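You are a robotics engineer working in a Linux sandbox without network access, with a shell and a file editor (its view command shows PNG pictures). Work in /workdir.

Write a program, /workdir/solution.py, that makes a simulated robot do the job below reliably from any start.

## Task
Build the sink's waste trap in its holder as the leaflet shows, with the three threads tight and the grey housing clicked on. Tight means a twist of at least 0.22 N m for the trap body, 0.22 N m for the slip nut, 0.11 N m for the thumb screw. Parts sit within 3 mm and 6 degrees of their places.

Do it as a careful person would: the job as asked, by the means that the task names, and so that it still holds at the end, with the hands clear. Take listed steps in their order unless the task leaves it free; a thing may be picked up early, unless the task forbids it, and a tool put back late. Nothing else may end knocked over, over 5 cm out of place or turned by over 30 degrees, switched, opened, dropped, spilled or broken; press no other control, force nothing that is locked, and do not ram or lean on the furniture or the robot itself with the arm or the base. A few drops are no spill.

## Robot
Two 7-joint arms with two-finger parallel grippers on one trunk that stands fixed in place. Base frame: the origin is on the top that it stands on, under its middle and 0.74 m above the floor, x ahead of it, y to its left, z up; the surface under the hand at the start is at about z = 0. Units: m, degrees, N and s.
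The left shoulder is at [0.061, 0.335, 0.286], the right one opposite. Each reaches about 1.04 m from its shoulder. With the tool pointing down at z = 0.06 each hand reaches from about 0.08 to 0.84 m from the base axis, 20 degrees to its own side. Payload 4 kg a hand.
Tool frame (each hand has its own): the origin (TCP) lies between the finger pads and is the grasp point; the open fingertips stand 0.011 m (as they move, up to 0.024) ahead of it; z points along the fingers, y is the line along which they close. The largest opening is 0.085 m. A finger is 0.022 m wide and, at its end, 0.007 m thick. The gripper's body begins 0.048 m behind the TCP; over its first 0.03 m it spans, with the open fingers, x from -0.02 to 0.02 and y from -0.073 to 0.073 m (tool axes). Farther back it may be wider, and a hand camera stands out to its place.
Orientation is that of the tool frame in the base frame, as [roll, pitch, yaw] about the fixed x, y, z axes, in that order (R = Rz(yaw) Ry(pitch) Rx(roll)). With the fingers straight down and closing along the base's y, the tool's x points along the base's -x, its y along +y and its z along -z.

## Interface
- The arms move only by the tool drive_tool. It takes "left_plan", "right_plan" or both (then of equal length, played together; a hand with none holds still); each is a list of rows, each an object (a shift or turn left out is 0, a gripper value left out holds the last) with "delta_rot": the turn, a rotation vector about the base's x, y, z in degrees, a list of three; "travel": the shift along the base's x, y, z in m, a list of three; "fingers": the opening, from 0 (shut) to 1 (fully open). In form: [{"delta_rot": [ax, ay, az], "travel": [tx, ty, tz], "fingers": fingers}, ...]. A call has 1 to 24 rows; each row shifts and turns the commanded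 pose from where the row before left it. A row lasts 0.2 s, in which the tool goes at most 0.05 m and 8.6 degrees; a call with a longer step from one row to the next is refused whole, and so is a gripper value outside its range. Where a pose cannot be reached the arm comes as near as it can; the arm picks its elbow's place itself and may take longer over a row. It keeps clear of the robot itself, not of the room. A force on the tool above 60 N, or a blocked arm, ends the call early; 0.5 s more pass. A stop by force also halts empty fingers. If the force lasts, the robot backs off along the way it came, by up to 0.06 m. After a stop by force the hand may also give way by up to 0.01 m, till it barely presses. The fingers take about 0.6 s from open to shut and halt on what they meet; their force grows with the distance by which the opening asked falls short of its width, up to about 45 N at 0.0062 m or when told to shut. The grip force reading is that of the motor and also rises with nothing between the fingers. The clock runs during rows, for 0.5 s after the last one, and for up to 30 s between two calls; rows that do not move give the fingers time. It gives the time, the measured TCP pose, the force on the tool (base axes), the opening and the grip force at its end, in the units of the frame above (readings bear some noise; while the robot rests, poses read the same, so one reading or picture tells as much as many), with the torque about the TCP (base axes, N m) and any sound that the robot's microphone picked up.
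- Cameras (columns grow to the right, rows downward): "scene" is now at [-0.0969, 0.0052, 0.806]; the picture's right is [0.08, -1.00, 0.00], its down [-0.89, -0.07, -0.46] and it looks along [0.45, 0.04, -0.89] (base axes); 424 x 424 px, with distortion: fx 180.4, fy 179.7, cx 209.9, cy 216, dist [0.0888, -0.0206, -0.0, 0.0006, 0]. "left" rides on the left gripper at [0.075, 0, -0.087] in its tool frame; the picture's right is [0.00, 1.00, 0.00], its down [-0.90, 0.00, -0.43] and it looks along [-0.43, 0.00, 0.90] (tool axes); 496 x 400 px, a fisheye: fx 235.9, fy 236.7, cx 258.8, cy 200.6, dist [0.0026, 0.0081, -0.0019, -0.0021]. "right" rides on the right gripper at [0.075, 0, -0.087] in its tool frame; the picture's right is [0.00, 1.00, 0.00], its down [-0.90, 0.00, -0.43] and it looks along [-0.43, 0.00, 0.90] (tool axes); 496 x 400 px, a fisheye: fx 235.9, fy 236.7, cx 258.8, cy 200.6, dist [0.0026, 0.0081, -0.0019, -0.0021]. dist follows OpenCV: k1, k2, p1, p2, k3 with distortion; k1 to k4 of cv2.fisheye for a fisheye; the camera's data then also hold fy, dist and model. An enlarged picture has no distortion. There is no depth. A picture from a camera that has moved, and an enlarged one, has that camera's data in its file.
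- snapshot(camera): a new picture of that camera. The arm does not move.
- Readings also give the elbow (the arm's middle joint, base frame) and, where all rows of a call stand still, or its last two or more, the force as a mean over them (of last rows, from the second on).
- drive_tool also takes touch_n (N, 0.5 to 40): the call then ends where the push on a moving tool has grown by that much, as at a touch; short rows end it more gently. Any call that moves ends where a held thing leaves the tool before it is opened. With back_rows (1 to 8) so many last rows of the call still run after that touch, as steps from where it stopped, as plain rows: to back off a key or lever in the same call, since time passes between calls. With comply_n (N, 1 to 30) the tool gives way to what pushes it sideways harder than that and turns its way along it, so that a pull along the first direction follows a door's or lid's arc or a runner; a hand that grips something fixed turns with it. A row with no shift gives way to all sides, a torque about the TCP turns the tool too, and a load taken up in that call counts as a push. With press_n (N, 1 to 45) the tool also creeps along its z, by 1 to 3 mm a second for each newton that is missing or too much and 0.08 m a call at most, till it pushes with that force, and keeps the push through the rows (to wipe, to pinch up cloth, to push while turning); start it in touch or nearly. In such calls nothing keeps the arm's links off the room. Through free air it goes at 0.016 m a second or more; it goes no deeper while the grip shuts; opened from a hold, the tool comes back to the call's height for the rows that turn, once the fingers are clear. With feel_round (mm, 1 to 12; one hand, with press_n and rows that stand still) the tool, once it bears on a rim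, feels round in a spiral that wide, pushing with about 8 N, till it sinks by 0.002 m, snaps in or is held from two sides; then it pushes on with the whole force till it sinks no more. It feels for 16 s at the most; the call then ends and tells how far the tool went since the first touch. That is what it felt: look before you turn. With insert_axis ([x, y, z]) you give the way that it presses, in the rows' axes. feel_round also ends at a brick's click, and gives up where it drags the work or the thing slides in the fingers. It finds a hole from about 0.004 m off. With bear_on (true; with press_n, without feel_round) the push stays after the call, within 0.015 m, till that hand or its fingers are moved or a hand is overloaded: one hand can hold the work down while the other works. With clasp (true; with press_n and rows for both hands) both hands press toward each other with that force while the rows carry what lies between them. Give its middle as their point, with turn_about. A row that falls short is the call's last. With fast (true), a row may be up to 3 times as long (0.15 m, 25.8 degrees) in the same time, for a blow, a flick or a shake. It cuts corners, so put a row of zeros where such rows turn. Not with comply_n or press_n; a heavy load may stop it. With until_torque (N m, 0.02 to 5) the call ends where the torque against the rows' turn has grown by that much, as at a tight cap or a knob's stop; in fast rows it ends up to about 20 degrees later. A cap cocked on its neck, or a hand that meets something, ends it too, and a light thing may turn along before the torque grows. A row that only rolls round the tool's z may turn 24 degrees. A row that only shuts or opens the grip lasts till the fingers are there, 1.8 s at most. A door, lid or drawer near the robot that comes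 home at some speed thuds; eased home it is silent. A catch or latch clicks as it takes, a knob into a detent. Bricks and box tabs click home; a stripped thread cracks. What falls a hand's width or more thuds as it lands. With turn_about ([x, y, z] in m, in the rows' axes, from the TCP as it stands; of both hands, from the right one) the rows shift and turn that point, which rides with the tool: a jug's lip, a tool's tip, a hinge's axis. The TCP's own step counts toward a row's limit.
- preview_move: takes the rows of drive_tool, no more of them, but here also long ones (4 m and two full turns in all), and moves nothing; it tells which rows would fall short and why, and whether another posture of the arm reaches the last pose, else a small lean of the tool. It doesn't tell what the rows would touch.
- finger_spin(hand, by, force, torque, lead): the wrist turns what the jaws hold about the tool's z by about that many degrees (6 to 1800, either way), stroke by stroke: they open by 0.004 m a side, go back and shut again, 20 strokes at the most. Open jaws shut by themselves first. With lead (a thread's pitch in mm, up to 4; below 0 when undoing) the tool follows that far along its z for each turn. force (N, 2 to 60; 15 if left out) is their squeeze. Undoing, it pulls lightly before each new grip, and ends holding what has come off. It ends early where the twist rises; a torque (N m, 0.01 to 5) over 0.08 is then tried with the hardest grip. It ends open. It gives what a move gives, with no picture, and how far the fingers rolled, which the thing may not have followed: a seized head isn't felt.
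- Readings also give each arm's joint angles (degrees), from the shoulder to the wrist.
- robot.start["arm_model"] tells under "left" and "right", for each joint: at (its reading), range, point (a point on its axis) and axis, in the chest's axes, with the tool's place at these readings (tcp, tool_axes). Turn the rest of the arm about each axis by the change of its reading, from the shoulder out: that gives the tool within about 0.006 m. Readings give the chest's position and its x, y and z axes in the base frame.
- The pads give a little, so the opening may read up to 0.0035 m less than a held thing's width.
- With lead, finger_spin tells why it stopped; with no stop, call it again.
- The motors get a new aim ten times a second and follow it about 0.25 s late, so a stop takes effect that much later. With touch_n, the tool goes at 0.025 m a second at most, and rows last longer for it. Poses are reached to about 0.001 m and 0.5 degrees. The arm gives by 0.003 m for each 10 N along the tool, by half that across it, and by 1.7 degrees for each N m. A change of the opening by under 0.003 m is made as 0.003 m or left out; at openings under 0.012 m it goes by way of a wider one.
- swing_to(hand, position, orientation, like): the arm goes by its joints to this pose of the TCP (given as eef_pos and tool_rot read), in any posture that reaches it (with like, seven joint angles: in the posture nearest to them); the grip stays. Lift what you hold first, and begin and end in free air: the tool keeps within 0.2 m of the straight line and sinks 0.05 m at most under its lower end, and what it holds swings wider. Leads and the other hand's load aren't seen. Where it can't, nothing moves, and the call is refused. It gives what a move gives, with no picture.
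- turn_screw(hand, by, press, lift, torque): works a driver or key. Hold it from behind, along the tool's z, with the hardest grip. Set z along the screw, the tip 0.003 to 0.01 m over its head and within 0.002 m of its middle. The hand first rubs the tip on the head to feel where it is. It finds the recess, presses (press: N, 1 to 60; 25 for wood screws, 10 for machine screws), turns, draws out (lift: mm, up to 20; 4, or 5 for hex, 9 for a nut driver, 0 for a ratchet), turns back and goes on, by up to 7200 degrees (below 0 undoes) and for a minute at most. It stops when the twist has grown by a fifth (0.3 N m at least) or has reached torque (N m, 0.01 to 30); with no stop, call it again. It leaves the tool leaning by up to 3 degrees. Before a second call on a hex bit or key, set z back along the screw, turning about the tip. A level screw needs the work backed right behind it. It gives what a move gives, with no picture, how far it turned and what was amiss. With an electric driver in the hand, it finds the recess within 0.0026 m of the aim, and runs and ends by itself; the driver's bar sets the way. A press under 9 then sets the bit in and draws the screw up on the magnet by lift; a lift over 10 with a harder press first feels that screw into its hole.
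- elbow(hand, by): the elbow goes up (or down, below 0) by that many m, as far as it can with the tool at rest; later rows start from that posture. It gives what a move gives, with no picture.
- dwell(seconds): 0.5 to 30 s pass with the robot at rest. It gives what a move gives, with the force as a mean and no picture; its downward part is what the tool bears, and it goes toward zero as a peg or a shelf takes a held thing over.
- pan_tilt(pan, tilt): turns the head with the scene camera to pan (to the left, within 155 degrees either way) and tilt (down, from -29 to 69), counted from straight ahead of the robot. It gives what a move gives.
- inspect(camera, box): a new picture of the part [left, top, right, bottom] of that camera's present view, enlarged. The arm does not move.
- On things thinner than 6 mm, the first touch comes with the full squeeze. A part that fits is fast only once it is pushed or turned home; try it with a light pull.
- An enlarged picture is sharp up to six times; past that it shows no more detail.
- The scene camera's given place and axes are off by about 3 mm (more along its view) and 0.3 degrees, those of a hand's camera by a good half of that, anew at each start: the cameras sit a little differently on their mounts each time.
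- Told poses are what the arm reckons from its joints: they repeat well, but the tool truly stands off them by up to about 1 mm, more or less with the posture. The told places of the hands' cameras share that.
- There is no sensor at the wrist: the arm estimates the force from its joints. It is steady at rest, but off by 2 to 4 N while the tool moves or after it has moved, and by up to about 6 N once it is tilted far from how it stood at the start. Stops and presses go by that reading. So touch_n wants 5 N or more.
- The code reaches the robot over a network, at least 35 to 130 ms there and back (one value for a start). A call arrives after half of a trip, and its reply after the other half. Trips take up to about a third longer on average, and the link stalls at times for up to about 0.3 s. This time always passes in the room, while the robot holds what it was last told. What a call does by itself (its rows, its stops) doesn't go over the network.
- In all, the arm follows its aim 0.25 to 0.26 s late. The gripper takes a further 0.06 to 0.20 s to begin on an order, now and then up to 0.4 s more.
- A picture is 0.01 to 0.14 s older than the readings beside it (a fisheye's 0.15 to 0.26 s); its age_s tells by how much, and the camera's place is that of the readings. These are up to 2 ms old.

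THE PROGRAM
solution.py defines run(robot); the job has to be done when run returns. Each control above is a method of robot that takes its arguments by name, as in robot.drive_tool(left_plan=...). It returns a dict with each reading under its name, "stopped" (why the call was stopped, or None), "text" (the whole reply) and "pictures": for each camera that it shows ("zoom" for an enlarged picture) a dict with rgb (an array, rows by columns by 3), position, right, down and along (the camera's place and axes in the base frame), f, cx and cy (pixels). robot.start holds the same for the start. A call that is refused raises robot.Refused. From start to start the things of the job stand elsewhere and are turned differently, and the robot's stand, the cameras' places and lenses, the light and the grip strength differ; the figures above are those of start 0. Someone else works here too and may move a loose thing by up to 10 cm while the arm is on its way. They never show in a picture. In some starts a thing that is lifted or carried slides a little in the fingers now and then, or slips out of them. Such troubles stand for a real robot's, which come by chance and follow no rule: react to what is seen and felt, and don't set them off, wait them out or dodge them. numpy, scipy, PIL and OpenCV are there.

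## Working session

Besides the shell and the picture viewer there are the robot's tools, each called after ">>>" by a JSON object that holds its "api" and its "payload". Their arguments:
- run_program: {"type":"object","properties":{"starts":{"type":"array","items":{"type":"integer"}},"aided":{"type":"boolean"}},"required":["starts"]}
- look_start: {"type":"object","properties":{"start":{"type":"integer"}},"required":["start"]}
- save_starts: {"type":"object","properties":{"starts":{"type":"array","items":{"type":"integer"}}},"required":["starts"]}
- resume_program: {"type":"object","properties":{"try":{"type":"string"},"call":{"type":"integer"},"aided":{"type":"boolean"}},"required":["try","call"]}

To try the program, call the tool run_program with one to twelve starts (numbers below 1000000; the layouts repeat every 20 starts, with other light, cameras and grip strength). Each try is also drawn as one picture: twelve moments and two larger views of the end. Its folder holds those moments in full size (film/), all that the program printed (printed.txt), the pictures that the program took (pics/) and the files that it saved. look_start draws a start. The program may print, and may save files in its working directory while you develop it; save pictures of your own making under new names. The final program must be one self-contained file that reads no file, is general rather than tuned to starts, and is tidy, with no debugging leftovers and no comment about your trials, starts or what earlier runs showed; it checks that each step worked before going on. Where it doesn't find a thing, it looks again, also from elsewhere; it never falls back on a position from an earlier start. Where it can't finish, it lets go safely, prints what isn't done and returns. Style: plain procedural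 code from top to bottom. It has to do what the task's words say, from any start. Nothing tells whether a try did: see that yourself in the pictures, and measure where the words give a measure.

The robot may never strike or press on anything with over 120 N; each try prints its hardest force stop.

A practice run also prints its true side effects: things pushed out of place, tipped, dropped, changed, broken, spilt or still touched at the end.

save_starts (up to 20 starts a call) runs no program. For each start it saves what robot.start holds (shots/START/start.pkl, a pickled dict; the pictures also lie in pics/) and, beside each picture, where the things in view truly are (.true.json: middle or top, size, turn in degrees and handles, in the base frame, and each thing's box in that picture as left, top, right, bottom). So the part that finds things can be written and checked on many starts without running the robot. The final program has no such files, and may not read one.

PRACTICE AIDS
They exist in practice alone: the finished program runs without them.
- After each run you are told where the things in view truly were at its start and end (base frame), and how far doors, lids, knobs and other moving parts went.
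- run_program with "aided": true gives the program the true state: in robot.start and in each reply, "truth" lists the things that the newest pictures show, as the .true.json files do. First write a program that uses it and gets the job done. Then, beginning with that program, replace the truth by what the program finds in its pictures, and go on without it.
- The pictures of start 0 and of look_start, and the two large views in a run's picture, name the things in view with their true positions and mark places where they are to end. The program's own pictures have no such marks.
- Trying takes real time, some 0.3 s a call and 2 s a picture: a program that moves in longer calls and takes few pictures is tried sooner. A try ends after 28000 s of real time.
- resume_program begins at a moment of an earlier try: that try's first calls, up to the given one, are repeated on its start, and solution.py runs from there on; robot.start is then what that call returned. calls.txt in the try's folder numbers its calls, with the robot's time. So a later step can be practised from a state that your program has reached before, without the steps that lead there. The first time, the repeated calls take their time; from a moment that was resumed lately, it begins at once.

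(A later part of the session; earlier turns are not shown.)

```bash
cd /workdir; ls dev; wc -l dev/p*.py; cat dev/build.sh; cat dev/dbg.py
```

```text
aid.py
build.sh
c1.py
c2.py
c3.py
core.py
dbg.py
e1.py
e10.py
e11.py
e13.py
e14.py
e15.py
e16.py
e17.py
e18.py
e19.py
e2.py
e20.py
e21.py
e22.py
e23.py
e24.py
e25.py
e26.py
e27.py
e28.py
e3.py
e4.py
e5.py
e6.py
e7.py
e8.py
e9.py
ex.py
ey.py
g1.py
g2.py
g3.py
g4.py
grid.py
k0.py
lib0.py
mont.py
mount0_left.npy
mount0_right.npy
p1.py
p2.py
p3.py
p4.py
p5.py
p6.py
p7.py
s1.py
s2.py
s3.py
s4.py
s5.py
s6.py
t1.py
t2.py
t3.py
t4.py
  310 dev/p1.py
  264 dev/p2.py
  125 dev/p3.py
  312 dev/p4.py
  353 dev/p5.py
  290 dev/p6.py
  343 dev/p7.py
 1997 total
#!/bin/bash
# build.sh [extra files...]
cd /workdir/dev; cat p[0-9].py "$@" > ../solution.py; cat p[0-9].py dbg.py > core.py; python3 -m py_compile ../solution.py

import pickle
np.set_printoptions(precision=4, suppress=True, linewidth=170)
def begin(robot):
    job.update(robot=robot, now=robot.start, mount={c: np.eye(4) for c in (*HANDS, 'scene')}, lens={})
    for hand in HANDS:
        lens = view_of(robot.start['pictures'][hand], hand)
        lens['on_tool'] = inverse(tool_of(hand)) @ lens['told']
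        job['lens'][hand] = lens
def keep(name, view):
    v = {k: x for k, x in view.items() if isinstance(k, str)}; v['rgb'] = v['rgb'].astype(np.uint8)
    v['now'] = {k: x for k, x in job['now'].items() if k not in ('pictures', 'text')}
    pickle.dump(v, open(name + '.pkl', 'wb'))
def load(f):
    v = pickle.load(open(f, 'rb')); v['rgb'] = v['rgb'].astype(np.float32); return v
def brief(h, tag=''):
    r = job['now']
    print(tag, 't', r['t'], h[0], r[h+'_eef_pos'], 'F', r[h+'_wrist_force'], 'M', r[h+'_moment'], 'w', r[h+'_gripper_width'], r[h+'_gripper_force'], r['stopped'] or '', [l for l in r['text'].split('\n') if ':' not in l or not l.startswith(('t:','left','right','chest','head'))])
def overlay(view, items, scale=1):
    im = cv2.resize(np.ascontiguousarray(view['rgb'][:, :, ::-1]).astype(np.uint8), None, fx=scale, fy=scale, interpolation=cv2.INTER_CUBIC)
    for name, pose, others, boxes in items:
        p, w = visible_edges(view, name, pose, others, boxes, 2 * MM)
        for u in (project(view, apply(pose, p)) + .5) * scale - .5: cv2.circle(im, tuple(int(round(x * 8)) for x in u), 6, (0, 255, 0), -1, cv2.LINE_AA, 3)
    return im
```

```bash
cd /workdir/dev; cat p1.py p2.py p3.py
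```

```text
"""Builds the waste trap in its holder, in the order of the leaflet.

Every part is a solid of revolution whose edges are fitted to the pictures: first in the
head camera, then from straight above in a hand camera, and again while it is held.
Lengths are in m and angles in degrees; the parts' profiles are in mm.
"""
import warnings

import cv2
import numpy as np
from scipy import ndimage
from scipy.spatial.transform import Rotation

HANDS = ('left', 'right')
SIDE = {'left': 1, 'right': -1}
X, Y, Z = np.eye(3)
MM = 0.001

job = {}
warnings.filterwarnings('ignore', message='Gimbal lock')


class Setback(Exception):
    """A move or a step did not come off."""


# ---------------------------------------------------------------- poses

def turn(axis, degrees=1.0):
    return Rotation.from_rotvec(np.asarray(axis, float) * degrees, degrees=True).as_matrix()


def unit(v):
    return v / (np.linalg.norm(v, axis=-1, keepdims=True) + 1e-12)


def norm(v):
    return float(np.linalg.norm(v))


def wrap(angle, period=360.0):
    return (angle + period / 2) % period - period / 2


def heading(v):
    return float(np.degrees(np.arctan2(v[1], v[0])))


def angle_between(a, b):
    return float(np.degrees(np.arccos(np.clip(unit(a) @ unit(b), -1, 1))))


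def frame(position=(0, 0, 0), axes=np.eye(3)):
    pose = np.eye(4)
    pose[:3, :3], pose[:3, 3] = axes, position
    return pose


def apply(pose, points):
    return np.asarray(points) @ pose[:3, :3].T + pose[:3, 3]


def shifted(pose, shift):
    return frame(pose[:3, 3] + shift, pose[:3, :3])


def inverse(pose):
    return frame(-pose[:3, :3].T @ pose[:3, 3], pose[:3, :3].T)


def aligning(a, b):
    """The smallest turn that takes direction a to direction b."""
    return turn(unit(np.cross(a, b)), angle_between(a, b))


def downward(yaw, pitch=0.0):
    """Tool axes with the fingers down, leaning by pitch to the camera's side."""
    return turn(Z, yaw) @ turn(Y, -pitch) @ np.diag([-1.0, 1.0, -1.0])


# ---------------------------------------------------------------- the robot's body

UPPER_ARM, FOREARM, WRIST = 0.4208, 0.3143, 0.3096
JOINT_LIMITS = np.array([168, 120, 168, 143, 168, 112, 166])
CAMERA_MOUNT = np.array([0.075, 0.0, -0.087])


def shoulder(hand):
    return np.array([0.06, 0.33 * SIDE[hand], 0.2857])


def joint_signs(hand):
    s = SIDE[hand]
    return np.array([-s, 1, s, 1, s, 1, s])


def about_z(degrees):
    c, s = np.cos(np.radians(degrees)), np.sin(np.radians(degrees))
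    return np.array([[c, -s, 0], [s, c, 0], [0, 0, 1]])


def about_y(degrees):
    c, s = np.cos(np.radians(degrees)), np.sin(np.radians(degrees))
    return np.array([[c, 0, s], [0, 1, 0], [-s, 0, c]])


def forward(hand, joints):
    """Elbow, wrist and tool pose at these joint angles."""
    a = joints * joint_signs(hand)
    upper = about_z(a[0]) @ about_y(a[1]) @ about_z(a[2])
    lower = upper @ about_y(a[3])
    axes = lower @ about_z(a[4]) @ about_y(a[5]) @ about_z(a[6] + 180)
    elbow = shoulder(hand) + UPPER_ARM * upper[:, 2]
    wrist = elbow + FOREARM * lower[:, 2]
    return elbow, wrist, frame(wrist + WRIST * axes[:, 2], axes)


def ball_joint(axes):
    """Both sets of z-y-z angles that give these axes."""
    first = heading(axes[:, 2])
    bend = angle_between(axes[:, 2], Z)
    last = heading((about_y(-bend) @ about_z(-first) @ axes)[:, 0])
    return np.array([first, bend, last]), wrap(np.array([first + 180, -bend, last + 180]))


def solve_arm(hand, pose, swivel=0.0, near=None):
    """Joint angles for a tool pose, the elbow swivelled from straight up; None if out of reach."""
    reach = pose[:3, 3] - WRIST * pose[:3, 2] - shoulder(hand)
    cosine = (reach @ reach - UPPER_ARM ** 2 - FOREARM ** 2) / (2 * UPPER_ARM * FOREARM)
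    if not -1 < cosine < 0.96:
        return None
    bend = np.degrees(np.arccos(cosine))
    lead = heading([UPPER_ARM + FOREARM * cosine, FOREARM * np.sqrt(1 - cosine ** 2)])
    upper = about_z(heading(reach)) @ about_y(angle_between(reach, Z) - lead)
    if swivel:
        upper = turn(unit(reach), swivel) @ upper
    rest = (upper @ about_y(bend)).T @ pose[:3, :3] @ about_z(180)
    near = np.zeros(7) if near is None else near
    options = [np.r_[a, bend, b] * joint_signs(hand)
               for a in ball_joint(upper) for b in ball_joint(rest)]
    options = [q for q in options if (np.abs(q) < JOINT_LIMITS).all()]
    weights = np.array([0.5, 1, 2, 1, 2, 1, 0.5])
    return min(options, key=lambda q: weights @ np.abs(q - near), default=None)


def tip_reach(width):
    """How far the fingertips stand ahead of the TCP at this opening."""
    return 0.011 + 0.93 * (np.sqrt(0.05715 ** 2 - (width / 2 - 0.005) ** 2) - 0.043)


def gripper_balls(width):
    """The gripper with its cameras as balls (x, y, z, radius) in the tool's frame."""
    tip, half = tip_reach(width), width / 2
    balls = [(0, 0, -z, 0.039) for z in (0.125, 0.15, 0.175)]
    balls += [(0, y, -z, 0.021) for y in (-0.02, 0, 0.02) for z in (0.071, 0.09)]
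    balls += [(0.082, 0, -0.099, 0.019), (0.055, 0, -0.112, 0.010)]
    balls += [(-0.040, y, -z, 0.016) for y in (-0.007, 0.007) for z in (0.094, 0.11)]
    balls += [(0.062, y, -0.15, 0.021) for y in (-0.028, 0, 0.028)]
    for s in (-1, 1):
        for x in (-0.0075, 0, 0.0075):
            balls += [(x, s * (half + 0.004), tip - 0.004, 0.004)]
        for x in (-0.0045, 0.0045):
            balls += [(x, s * (half + 0.007), tip - z, 0.007) for z in (0.013, 0.023, 0.033)]
        knuckle = np.array([0, s * (half + 0.021), tip - 0.052, 0.013])
        hinge = np.array([0, s * 0.058, -0.068 - 0.2 * width, 0.013])
        balls += [knuckle + (hinge - knuckle) * k for k in (0, 0.33, 0.67, 1)]
        balls += [(0, s * (half + 0.006), tip - 0.048, 0.010)]
    return np.array(balls, float)


def placed(pose, balls):
    return np.c_[apply(pose, balls[:, :3]), balls[:, 3]]


def rod(a, b, radius):
    count = int(norm(np.subtract(b, a)) / (0.7 * radius)) + 2
    return np.c_[np.linspace(a, b, count), np.full(count, radius)]


def arm_balls(hand, joints):
    elbow, wrist, tool = forward(hand, joints)
    start = shoulder(hand) + 0.3 * (elbow - shoulder(hand))
    return np.vstack([rod(start, elbow, 0.062), rod(elbow, wrist, 0.055),
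                      rod(wrist, apply(tool, [0, 0, -0.2]), 0.045)])


def fixed_posts():
    """The arms' bases and the head's pole as upright cylinders (x, y, radius, bottom, top)."""
    posts = [(0.06, y, 0.048, 0, 0.34) for y in (0.33, -0.33)]
    posts += [(0, 0, 0.052, 0, 0.046), (0, 0, 0.04, 0, 0.15)]
    posts += [(0.061, y, 0.015, 0.089, 0.108) for y in (-0.016, 0, 0.016)]
    posts += [(x, 0, 0.031, 0.089, 0.108) for x in (0.04, -0.05, -0.09)]
    posts += [(0.025 - 0.2 * z, 0, 0.036, z - 0.05, z + 0.05) for z in np.arange(0.16, 0.7, 0.1)]
    return np.array(posts + [(-0.11, 0, 0.07, 0.7, 0.92)])


def gap_to_posts(balls, posts):
    low, high = balls[:, :3].min(0) - 0.1, balls[:, :3].max(0) + 0.1
    reach = posts[:, 2:3]
    posts = posts[((posts[:, :2] + reach > low[:2]) & (posts[:, :2] - reach < high[:2])).all(1) & (posts[:, 4] > low[2])]
    if not len(posts):
        return 0.04
    side = np.hypot(balls[:, :1] - posts[:, 0], balls[:, 1:2] - posts[:, 1]) - posts[:, 2]
    over = np.maximum(balls[:, 2:3] - posts[:, 4], posts[:, 3] - balls[:, 2:3])
    apart = np.hypot(np.maximum(side, 0), np.maximum(over, 0)) + np.minimum(np.maximum(side, over), 0)
    return float((apart - balls[:, 3:4]).min())


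def gap_to_balls(a, b):
    return float((np.linalg.norm(a[:, None, :3] - b[:, :3], axis=2) - a[:, 3:4] - b[:, 3]).min())


def other(hand):
    return HANDS[hand == 'left']


def body_balls(hand):
    """One arm with its gripper as it stands."""
    return np.vstack([arm_balls(hand, joints_of(hand)),
                      placed(tool_of(hand), gripper_balls(width_of(hand)))])


def arm_gap(hand, joints, tool_balls, posts, idle):
    """The room that a posture leaves to the things, the table, the idle arm and its own upper arm."""
    arm = arm_balls(hand, joints)
    elbow, _, tool = forward(hand, joints)
    ends = placed(tool, tool_balls)
    own = SIDE[hand] * posts[:, 1] == 0.33
    bulky = np.vstack([arm, ends[tool_balls[:, 2] < -0.06]])
    return min(gap_to_posts(ends, posts), gap_to_posts(arm, posts[~own]) - 0.005,
               gap_to_posts(arm[len(arm) // 2:], posts[own]) - 0.005,
               gap_to_balls(bulky, idle) - 0.02, (bulky[:, 2] - bulky[:, 3]).min(),
               gap_to_balls(ends, rod(shoulder(hand), elbow, 0.06)) - 0.005)


# ---------------------------------------------------------------- readings and moves

def act(name, **arguments):
    try:
        reply = getattr(job['robot'], name)(**arguments)
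    except job['robot'].Refused as reason:
        raise Setback(f'{name} was refused: {reason}')
    job['now'] = {**job['now'], **reply}
    return reply


def tool_of(hand):
    now = job['now']
    axes = Rotation.from_euler('xyz', now[hand + '_tool_rot'], degrees=True).as_matrix()
    return frame(now[hand + '_eef_pos'], axes)


def joints_of(hand):
    return np.array(job['now'][hand + '_joint angles'], float)


def width_of(hand):
    return job['now'][hand + '_gripper_width']


def force_on(hand):
    return np.array(job['now'][hand + '_wrist_force'])


def drive(hand, rows, **options):
    return act('drive_tool', **{hand + '_plan': rows}, **options)


def move(hand, pose, step=0.03, rest=0, **options):
    """Goes to a pose in a straight line; gives the reason if it was stopped."""
    now = tool_of(hand)
    shift = pose[:3, 3] - now[:3, 3]
    twist = Rotation.from_matrix(pose[:3, :3] @ now[:3, :3].T).as_rotvec(degrees=True)
    count = int(max(norm(shift) / step, norm(twist) / 7)) + 1
    rows = [{'travel': (shift / count).tolist(), 'delta_rot': (twist / count).tolist()}] * count
    rows += [{'travel': [0, 0, 0]}] * rest
    for first in range(0, len(rows), 24):
        stopped = drive(hand, rows[first:first + 24], **options)['stopped']
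        if stopped:
            return stopped
    return None


def settle(hand, pose, within=0.3 * MM, step=0.02):
    """Goes to a pose in free air and corrects until the reading agrees."""
    for attempt in range(5):
        now = tool_of(hand)
        error = pose[:3, 3] - now[:3, 3]
        if norm(error * [1, 1, 0.7]) < within and norm(pose[:3, :3] - now[:3, :3]) < 0.008:
            return
        aim = shifted(pose, -0.3 * error) if norm(error) < 1.5 * MM else pose
        stopped = move(hand, aim, step, rest=3)
        if stopped:
            raise Setback(f'the hand was stopped: {stopped}')
    if norm(pose[:3, 3] - tool_of(hand)[:3, 3]) > 3 * MM:
        raise Setback('the hand did not get to its place')


def set_fingers(hand, width):
    drive(hand, [{'fingers': float(np.clip(width / 0.085, 0, 1))}])


def swing(hand, joints, pose=None):
    pose = forward(hand, joints)[2] if pose is None else pose
    angles = Rotation.from_matrix(pose[:3, :3]).as_euler('xyz', degrees=True)
    stopped = act('swing_to', hand=hand, position=pose[:3, 3].tolist(),
                  orientation=angles.tolist(), like=joints.tolist())['stopped']
    if stopped:
        raise Setback(f'the arm was stopped: {stopped}')


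# ---------------------------------------------------------------- pictures

def view_of(picture, camera):
    """A picture with its camera's pose, corrected by what is known of the mount."""
    told = frame(picture['position'], np.array([picture[k] for k in ('right', 'down', 'along')], float).T)
    told[:3, :3] = Rotation.from_matrix(told[:3, :3]).as_matrix()
    return {'told': told, 'pose': told @ job['mount'][camera], 'camera': camera,
            'f': np.array([picture['f'], picture.get('fy', picture['f'])], float),
            'middle': np.array([picture['cx'], picture['cy']], float),
            'model': picture.get('model'), 'dist': picture.get('dist'),
            'rgb': np.asarray(picture['rgb'], np.float32)}


def project(view, points):
    local = (points - view['pose'][:3, 3]) @ view['pose'][:3, :3]
    flat, depth, k = local[..., :2], local[..., 2:], view['dist']
    if view['model'] == 'fisheye':
        spread = np.linalg.norm(flat, axis=-1, keepdims=True) + 1e-12
        a = np.arctan2(spread, depth)
        flat = flat / spread * a * (1 + k[0] * a ** 2 + k[1] * a ** 4 + k[2] * a ** 6 + k[3] * a ** 8)
    else:
        flat = flat / np.maximum(depth, 1e-3)
        if k is not None:
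            r2 = np.minimum((flat ** 2).sum(-1, keepdims=True), 3.0)
            flat = flat * (1 + k[0] * r2 + k[1] * r2 ** 2)
    return view['middle'] + view['f'] * flat


def in_picture(view, pixels, margin=2):
    height, width = view['rgb'].shape[:2]
    return ((pixels >= margin) & (pixels < (width - 1 - margin, height - 1 - margin))).all(-1)


def sample(image, pixels):
    flat = pixels.reshape(-1, 2).astype(np.float32)
    padded = np.resize(flat, (len(flat) // 1000 + 1, 1000, 2))
    values = cv2.remap(image, padded, None, cv2.INTER_LINEAR, borderMode=cv2.BORDER_REPLICATE)
    return values.reshape(-1, *image.shape[2:])[:len(flat)].reshape(*pixels.shape[:-1], *image.shape[2:])


def pixels_per_mm(view, point):
    return view['f'][0] * MM / max(0.02, (point - view['pose'][:3, 3]) @ view['pose'][:3, 2])


def snapshot(camera):
    return view_of(act('snapshot', camera=camera)['pictures'][camera], camera)


def enlarge(camera, points, wide=None):
    """An enlarged picture that holds these points."""
    if wide is None:
        wide = job['lens'][camera]
        wide = dict(wide, pose=tool_of(camera) @ wide['on_tool'] @ job['mount'][camera])
    pixels = project(wide, np.asarray(points))
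    size = np.array(wide['rgb'].shape[1::-1])
    half = min(max(np.ptp(pixels, axis=0).max() / 2, size[0] / 12), size.min() / 2 - 1)
    middle = np.clip((pixels.min(0) + pixels.max(0)) / 2, half, size - 1 - half)
    box = [int(round(v)) for v in (*(middle - half), *(middle + half))]
    return view_of(act('inspect', camera=camera, box=box)['pictures']['zoom'], camera)


def around(point, radius):
    return np.asarray(point) + radius * np.vstack([np.eye(3), -np.eye(3)])


# ---------------------------------------------------------------- edges of the parts

def solid(profile, faint=(), pose=np.eye(4)):
    """A solid of revolution from its (radius, height) corners, counter-clockwise, in mm."""
    corners = np.array(profile, float)
    cells = np.zeros((int(corners[:, 1].max() * 5) + 4, int(corners[:, 0].max() * 5) + 4), np.uint8)
    cv2.fillPoly(cells, [np.round(corners * 5).astype(np.int32)], 1, offset=(0, 1))
    cells = cv2.erode(cells, cv2.getStructuringElement(cv2.MORPH_CROSS, (5, 5)))
    rims = [c * MM for i, c in enumerate(corners) if i not in faint and c[0] > 0]
    return {'corners': corners * MM, 'cells': cells.astype(bool), 'rims': rims, 'pose': pose}


def within_solid(body, points):
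    column = (np.hypot(points[..., 0], points[..., 1]) * 5000 + 0.5).astype(int)
    row = (points[..., 2] * 5000 + 1.5).astype(int)
< truncated lines 392-403 >
...g) + 1
    share = (np.arange(count)[:, None] + 0.5) / count
    return a + share * (b - a), np.tile(unit(b - a), (count, 1))


def solid_edges(body, eye, spacing):
    """Points and directions along a solid's rims and along its outline as seen from eye."""
    edges = [ring_points(r, z, int(2 * np.pi * r / spacing) + 6) for r, z in body['rims']]
    for (r0, z0), (r1, z1) in zip(body['corners'], np.roll(body['corners'], -1, 0)):
        if z1 - z0 < 2 * MM or min(r0, r1) == 0:
            continue
        cosine = (r0 + (r0 - r1) / (z1 - z0) * (z0 - eye[2])) / (norm(eye[:2]) + 1e-9)
        if abs(cosine) < 0.95:
            for side in (-1, 1):
                out = about_z(heading(eye) + side * np.degrees(np.arccos(cosine)))[:, 0]
                edges.append(line_points(r0 * out + z0 * Z, r1 * out + z1 * Z, spacing / 1.5))
    return edges


def finger_boxes(hand):
    """The fingers as boxes (pose, half sizes) that hide things from the cameras."""
    tool, half = tool_of(hand), width_of(hand) / 2
    tip = tip_reach(2 * half)
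    boxes = [((0, s * (half + 0.0075), tip - 0.02), (0.012, 0.008, 0.021)) for s in (-1, 1)]
    boxes += [((0, s * (half + 0.014), tip - 0.06), (0.02, 0.017, 0.024)) for s in (-1, 1)]
    boxes += [((0, 0, -0.07), (0.024, 0.05, 0.022))]
    return [(tool @ frame(middle), np.array(size)) for middle, size in boxes]


def unhidden(points, eye, things, boxes):
    """Which points can be seen from eye past these (name, pose) things and boxes."""
    seen = np.ones(len(points), bool)
    steps = np.r_[0.6:6:0.6, 6:110:1.5] * MM
    rays = points[:, None] + unit(eye - points)[:, None] * steps[:, None]
    for name, pose in things:
        for body in SOLIDS[name]:
            seen &= ~within_solid(body, apply(inverse(pose @ body['pose']), rays)).any(1)
    for pose, size in boxes:
        start, end = apply(inverse(pose), points), apply(inverse(pose), eye)
        way = end - start + 1e-9
        near, far = (-size - start) / way, (size - start) / way
        enter, leave = np.minimum(near, far).max(1), np.maximum(near, far).min(1)
        seen &= ~((enter < leave) & (leave > 0) & (enter < 1))
    return seen


def visible_edges(view, name, pose, others=(), boxes=(), spacing=1.5 * MM):
    """The part's edges that the view shows, as points and directions in the part's frame."""
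    eye = view['pose'][:3, 3]
    points, ways = [], []
    for body in SOLIDS[name]:
        for p, w in solid_edges(body, apply(inverse(pose @ body['pose']), eye), spacing):
            points.append(apply(body['pose'], p))
            ways.append(w @ body['pose'][:3, :3].T)
    for a, b in STRAIGHT_EDGES.get(name, ()):
        p, w = line_points(a, b, spacing)
        points.append(p)
        ways.append(w)
    points, ways = np.vstack(points), np.vstack(ways)
    world = apply(pose, points)
    seen = in_picture(view, project(view, world))
    seen[seen] = unhidden(world[seen], eye, [(name, pose), *others], boxes)
    return points[seen], ways[seen]


def edge_normals(view, pose, points, ways):
    pixels = project(view, apply(pose, points))
    along = unit(project(view, apply(pose, points + 0.1 * MM * ways)) - pixels)
    return pixels, np.c_[-along[:, 1], along[:, 0]]


def gradients(view, blur):
    """Products of the picture's colour gradients, in units of their usual size."""
    blur = round(max(blur, 0.8) * 3) / 3
    if blur not in view:
        image = cv2.GaussianBlur(np.sqrt(view['rgb'] + 8), (0, 0), blur)
        gx, gy = cv2.Scharr(image, cv2.CV_32F, 1, 0), cv2.Scharr(image, cv2.CV_32F, 0, 1)
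        products = np.dstack([(gx * gx).sum(2), (gx * gy).sum(2), (gy * gy).sum(2)])
        usual = np.percentile(products[::3, ::3, 0] + products[::3, ::3, 2], 40)
        view[blur] = products / np.float32(usual + (0.35 / blur) ** 2)
    return view[blur]


def edge_strength(products, pixels, normals):
    """How much more the picture changes across the given edges than along them."""
    xx, xy, yy = np.moveaxis(sample(products, pixels), -1, 0)
    nx, ny = normals[..., 0], normals[..., 1]
    across = np.maximum(xx * nx * nx + 2 * xy * nx * ny + yy * ny * ny, 0)
    return np.maximum(np.sqrt(across) - 1.5 * np.sqrt(np.maximum(xx + yy - across, 0)), 0)


def best_shift(view, name, pose, shifts, blur, others=(), boxes=()):
    """The shifted pose whose edges match the picture best, and that match from 0 to 1."""
    points, ways = visible_edges(view, name, pose, others, boxes, 3 * MM)
    if len(points) < 12:
        return 0.0, pose
    normals = edge_normals(view, pose, points, ways)[1]
    products = gradients(view, blur * pixels_per_mm(view, pose[:3, 3]))
    pixels = project(view, apply(pose, points) + shifts[:, None])
    strength = edge_strength(products, pixels, normals) * in_picture(view, pixels)
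    scores = (strength / (strength + 5)).mean(1)
    return float(scores.max()), shifted(pose, shifts[scores.argmax()])


def lattice(first, second, reach, step):
    """Shifts along two directions, up to reach."""
    a, b = np.meshgrid(*[np.arange(-int(reach / step), int(reach / step) + 1) * step] * 2)
    inside = np.hypot(a, b) <= reach * 1.05
    return a[inside][:, None] * first + b[inside][:, None] * second


def edge_peaks(view, pixels, normals, span, scale):
    """Along each normal, the offsets in pixels at which the picture has an edge, with weights."""
    offsets = np.arange(-span, span + 0.1, 0.5)
    along = np.c_[normals[:, 1], -normals[:, 0]]
    products = gradients(view, 0.12 * scale)
    lines = pixels[:, None] + offsets[:, None] * normals[:, None]
    strength = np.mean([edge_strength(products, lines + s * scale * along[:, None], normals[:, None])
                        for s in (-0.4, 0, 0.4)], 0) * in_picture(view, lines)
    before, here, after = strength[:, :-2], strength[:, 1:-1], strength[:, 2:]
    peak = (here > before) & (here >= after) & (here > 1.2)
    exact = offsets[1:-1] + 0.25 * (after - before) / np.maximum(2 * here - before - after, 1e-6)
    weights = peak * here ** 2 / (here ** 2 + 25)
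    best = np.argsort(-weights, axis=1)[:, :8]
    return np.take_along_axis(exact * peak, best, 1), np.take_along_axis(weights, best, 1)


def nudged(pose, change, pivot):
    """A pose shifted by change[:3] and turned by change[3:] about pivot."""
    axes = turn(change[3:])
    return frame(pivot + axes @ (pose[:3, 3] - pivot) + change[:3], axes @ pose[:3, :3])


def solve_edges(rates, offsets, weights, widths, stiffness):
    """The change of the unknowns that lays the edges on the peaks, from wide to narrow."""
    change = np.zeros(rates.shape[1])
    for width in np.repeat(widths, 6, 0):
        miss = offsets - (rates @ change)[:, None]
        share = weights * np.exp(-0.5 * (miss / width[..., None]) ** 2)
        total = share.sum(1) + 1e-9
        trust = total / (total + 0.1) / width ** 2
        aim = (share * offsets).sum(1) / total
        change = np.linalg.solve(rates.T @ (rates * trust[:, None]) + stiffness, rates.T @ (trust * aim))
    return change, total / (total + 0.1)


def refine(view, name, pose, freedoms, others=(), boxes=(), slack=1.0):
    """Fits the pose to the edges along the given freedoms; gives the share that matched and the pose."""
    quality = 0.0
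    for width in (slack, slack / 2.5, 0.25):
        points, ways = visible_edges(view, name, pose, others, boxes)
        if len(points) < 20:
            return 0.0, pose
        pivot = apply(pose, points.mean(0) * Z)
        scale = pixels_per_mm(view, pivot)
        pixels, normals = edge_normals(view, pose, points, ways)
        rates = np.array([((project(view, apply(nudged(pose, 0.1 * f, pivot), points)) - pixels)
                           * normals).sum(1) * 10 for f in freedoms]).T
        offsets, weights = edge_peaks(view, pixels, normals, max(3.0, (2.5 * width + 0.5) * scale), scale)
        widths = np.maximum(np.geomspace(width, max(width / 2.5, 0.18), 4) * scale, 0.6)
        change, matched = solve_edges(rates, offsets, weights, widths, 0.5 * np.eye(len(freedoms)))
        pose, quality = nudged(pose, change @ np.array(freedoms), pivot), float(matched.mean())
    return quality, pose


def slides(*directions):
    return [np.r_[d * MM, 0, 0, 0] for d in directions]


def tilts(*axes):
    return [np.r_[0, 0, 0, a * 2.0] for a in axes]


# ---------------------------------------------------------------- the parts

def polygon_edges(corners):
    corners = np.array(corners, float) * MM
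    return list(zip(corners, np.roll(corners, -1, 0)))


OUTLET = frame([0, 0, 0.0375], turn(Y, 90))
SOLIDS = {
    'holder': [solid([(22, 12), (30, 12), (30, 23), (22, 23)], faint=(0, 1, 3)),
               solid([(22, 10), (60, 10), (60, 11), (22, 11)], faint=(0, 1, 2, 3))],
    'block': [solid([(3.5, 20.5), (25, 20.5), (25, 21.5), (3.5, 22)], faint=(0, 1, 2))],
    'cup': [solid([(0, 0), (18, 0), (18, 11.5), (23.5, 11.5), (27, 17), (28.3, 24), (28.4, 45.1), (24.5, 45.3),
                   (24.8, 60.5), (23.7, 62), (22.1, 62), (21.4, 61.1), (21.4, 16.7), (0, 16.7)],
                  faint=(1, 2, 3, 4, 5, 12))],
    'seal': [solid([(25.8, 0), (27.7, 0), (28.55, 1.1), (28.5, 2.8), (27.7, 3.9), (25.8, 3.9), (24.9, 2.8),
                    (25, 0.8)], faint=(0, 1, 4, 5))],
    'tube': [solid([(12.9, 0), (15.9, 0), (15.95, 59.2), (15.2, 60), (13.7, 60), (12.9, 59.2)])],
    'body': [solid([(25.4, 0), (28.2, 0.6), (28.4, 55), (20, 62), (20.2, 81.9), (16.4, 82), (16.4, 58), (25, 52)],
                   faint=(6, 7)),
             solid([(12.5, 27), (15.5, 27), (15.5, 61), (12.5, 61)], faint=(0, 1), pose=OUTLET)],
    'pipe': [solid([(12.9, 0), (16.05, 0.8), (16.05, 78), (16.05, 95), (15.2, 96), (13.7, 96), (12.9, 95.2)])],
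    'washer': [solid([(16.45, 0.7), (20.05, 1), (19.95, 5.2), (19.2, 6.1), (17.2, 6.1), (16.3, 5.2)],
                     faint=(3, 4))],
    'nut': [solid([(20.6, 0.3), (25.1, 1.2), (24.9, 21.7), (23.15, 24.2), (17.2, 24.2), (16.35, 23.2),
                   (16.4, 20.3), (20.4, 20.3)], faint=(7,))],
    'housing': [solid([(16.6, 0), (19.75, 0.3), (19.8, 20.4), (28.9, 34.5), (28.9, 42.4), (23, 42.5), (22.9, 45),
                       (22.1, 46), (20.6, 46), (19.8, 45.1), (19.8, 34), (12.7, 21)], faint=(2, 10, 11)),
                solid([(3.3, 22), (6.95, 22), (6.95, 35.5), (6.2, 36.5), (4.1, 36.5), (3.3, 35.5)],
                      faint=(0, 1))],
    'gasket': [solid([(23.45, 0.6), (29.05, 0.9), (28.95, 3.7), (28.2, 4.6), (24.15, 4.6), (23.3, 3.7)],
                     faint=(3, 4))],
    'strainer': [solid([(3.5, 0), (17.5, 0), (19.5, 9), (29.35, 9), (29.4, 11.3), (28.65, 12.1), (19.2, 12.1),
                        (15, 3), (3.5, 3)], faint=(0, 2))],
    'screw': [solid([(0, 0), (2, 0), (3, 1.3), (2.9, 16), (6.5, 16.5), (6.4, 26), (10, 27.8), (10.1, 40.1),
                     (9.15, 41), (0, 41)])],
}
STRAIGHT_EDGES = {
    'holder': polygon_edges([about_z(30 + 60 * k) @ [21.4, 0, 23] for k in range(6)]),
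    'block': polygon_edges([(-18, -18, 22), (18, -18, 22), (18, 18, 22), (-18, 18, 22)]),
}
FOOTPRINTS = {
    'holder': MM * np.array([(0, 0, 30, 23), (0, 0, 43, 12), (0, 56, 15, 8), (0, -56, 15, 8)]
                            + [(x, y, 17, 12) for x in (-29, 29) for y in (-29, 29)]),
    'block': MM * np.array([(x, y, 11, 22) for x in (-9, 9) for y in (-9, 9)]),
}

ORDER = ('cup', 'seal', 'tube', 'body', 'pipe', 'washer', 'nut', 'housing', 'gasket', 'strainer', 'screw')
RINGS = ('seal', 'washer', 'gasket')

RAIL = 0.009
YAWS = {'holder': range(-20, 40, 10), 'block': range(-30, 60, 15), 'body': range(0, 360, 20)}

# Tones against the table's (brightness, redness, yellowness), and how far they may stray.
SHADES = {'white': ((0.35, -0.14, -0.22), (0.3, 0.07, 0.1)), 'grey': ((-0.3, -0.18, -0.3), (0.3, 0.08, 0.12)),
          'steel': ((0.2, -0.16, -0.28), (0.5, 0.08, 0.12)), 'black': ((-1.0, -0.06, -0.18), (0.35, 0.1, 0.15)),
          'red': ((-0.45, 0.65, -0.12), (0.35, 0.22, 0.15)), 'blue': ((-0.35, -0.5, -0.76), (0.35, 0.16, 0.22)),
          'brown': ((-0.25, 0.12, 0.03), (0.3, 0.05, 0.08))}
COLOURS = {'holder': 'grey', 'block': 'brown', 'cup': 'white', 'seal': 'black', 'tube': 'grey', 'body': 'white',
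           'pipe': 'white', 'washer': 'red', 'nut': 'white', 'housing': 'grey', 'gasket': 'blue',
           'strainer': 'steel', 'screw': 'steel'}
LEAST_SHARE = {'seal': 0.05, 'washer': 0.07, 'gasket': 0.07, 'body': 0.4, 'screw': 0.15}
USUAL_MATCH = {'holder': 0.48, 'block': 0.38, 'cup': 0.5, 'seal': 0.6, 'tube': 0.4, 'body': 0.55, 'pipe': 0.46,
               'washer': 0.5, 'nut': 0.6, 'housing': 0.42, 'gasket': 0.6, 'strainer': 0.6, 'screw': 0.3}

# Where the fingers take a part, in mm: its diameter there, the height of the fingertips in a grip
# from above, the height of a leaning grip, and the shoulder that such a grip must clear.
GRIPS = {'cup': (56.5, 20, 34, 0), 'tube': (32, 43.5, 53, 42.5), 'body': (40.3, 63.5, 72, 62.5),
         'pipe': (32, 58, 70, 0), 'nut': (50, 4, 13, 0), 'housing': (57.8, 24, 39, 0),
         'strainer': (58.8, 2.5, 10.5, 0), 'screw': (20.2, 26, 35, 0)}


def radius_of(name):
    return SOLIDS[name][0]['corners'][:, 0].max()


def height_of(name):
    return SOLIDS[name][0]['corners'][:, 1].max()


def middle_of(name, pose):
    return apply(pose, height_of(name) / 2 * Z)


def upright(name, pose):
    return pose[2, 2] > 0.95 or (name in RINGS and pose[2, 2] < -0.95)


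def outer_sides(body):
    """The rising sides of a solid's profile, as (radius, bottom, top)."""
    ends = zip(body['corners'], np.roll(body['corners'], -1, 0))
    return [(max(r0, r1), z0, z1) for (r0, z0), (r1, z1) in ends if z1 - z0 > 0.9 * MM]


def solid_balls(body, pose):
    balls = []
    for radius, bottom, top in outer_sides(body):
        size = min(radius, 5 * MM)
        inset = min(size, (top - bottom) / 2)
        for z in np.linspace(bottom + inset, top - inset, int((top - bottom) / 0.013) + 1):
            rim = ring_points(radius - size, z, int(radius / (2.2 * MM)) + 1)[0]
            balls.append(np.c_[apply(pose @ body['pose'], rim), np.full(len(rim), size)])
    return np.vstack(balls)


def part_balls(name, pose):
    """A part as balls (x, y, z, radius) under its skin."""
    return np.vstack([solid_balls(body, pose) for body in SOLIDS[name]])


def part_posts(name, pose):
    """A part as upright cylinders (x, y, radius, bottom, top)."""
    if name in FOOTPRINTS:
        return np.array([(*apply(pose, [x, y, 0])[:2], radius, 0, top) for x, y, radius, top in FOOTPRINTS[name]])
    posts = []
    for body in SOLIDS[name]:
        place = pose @ body['pose']
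        if abs(place[2, 2]) > 0.98:
            for radius, bottom, top in outer_sides(body):
                ends = apply(place, [bottom * Z, top * Z])
                posts.append((*ends.mean(0)[:2], radius, *np.sort(ends[:, 2])))
        else:
            posts += [(x, y, radius, z - radius, z + radius) for x, y, z, radius in solid_balls(body, pose)]
    return np.array(posts)
```

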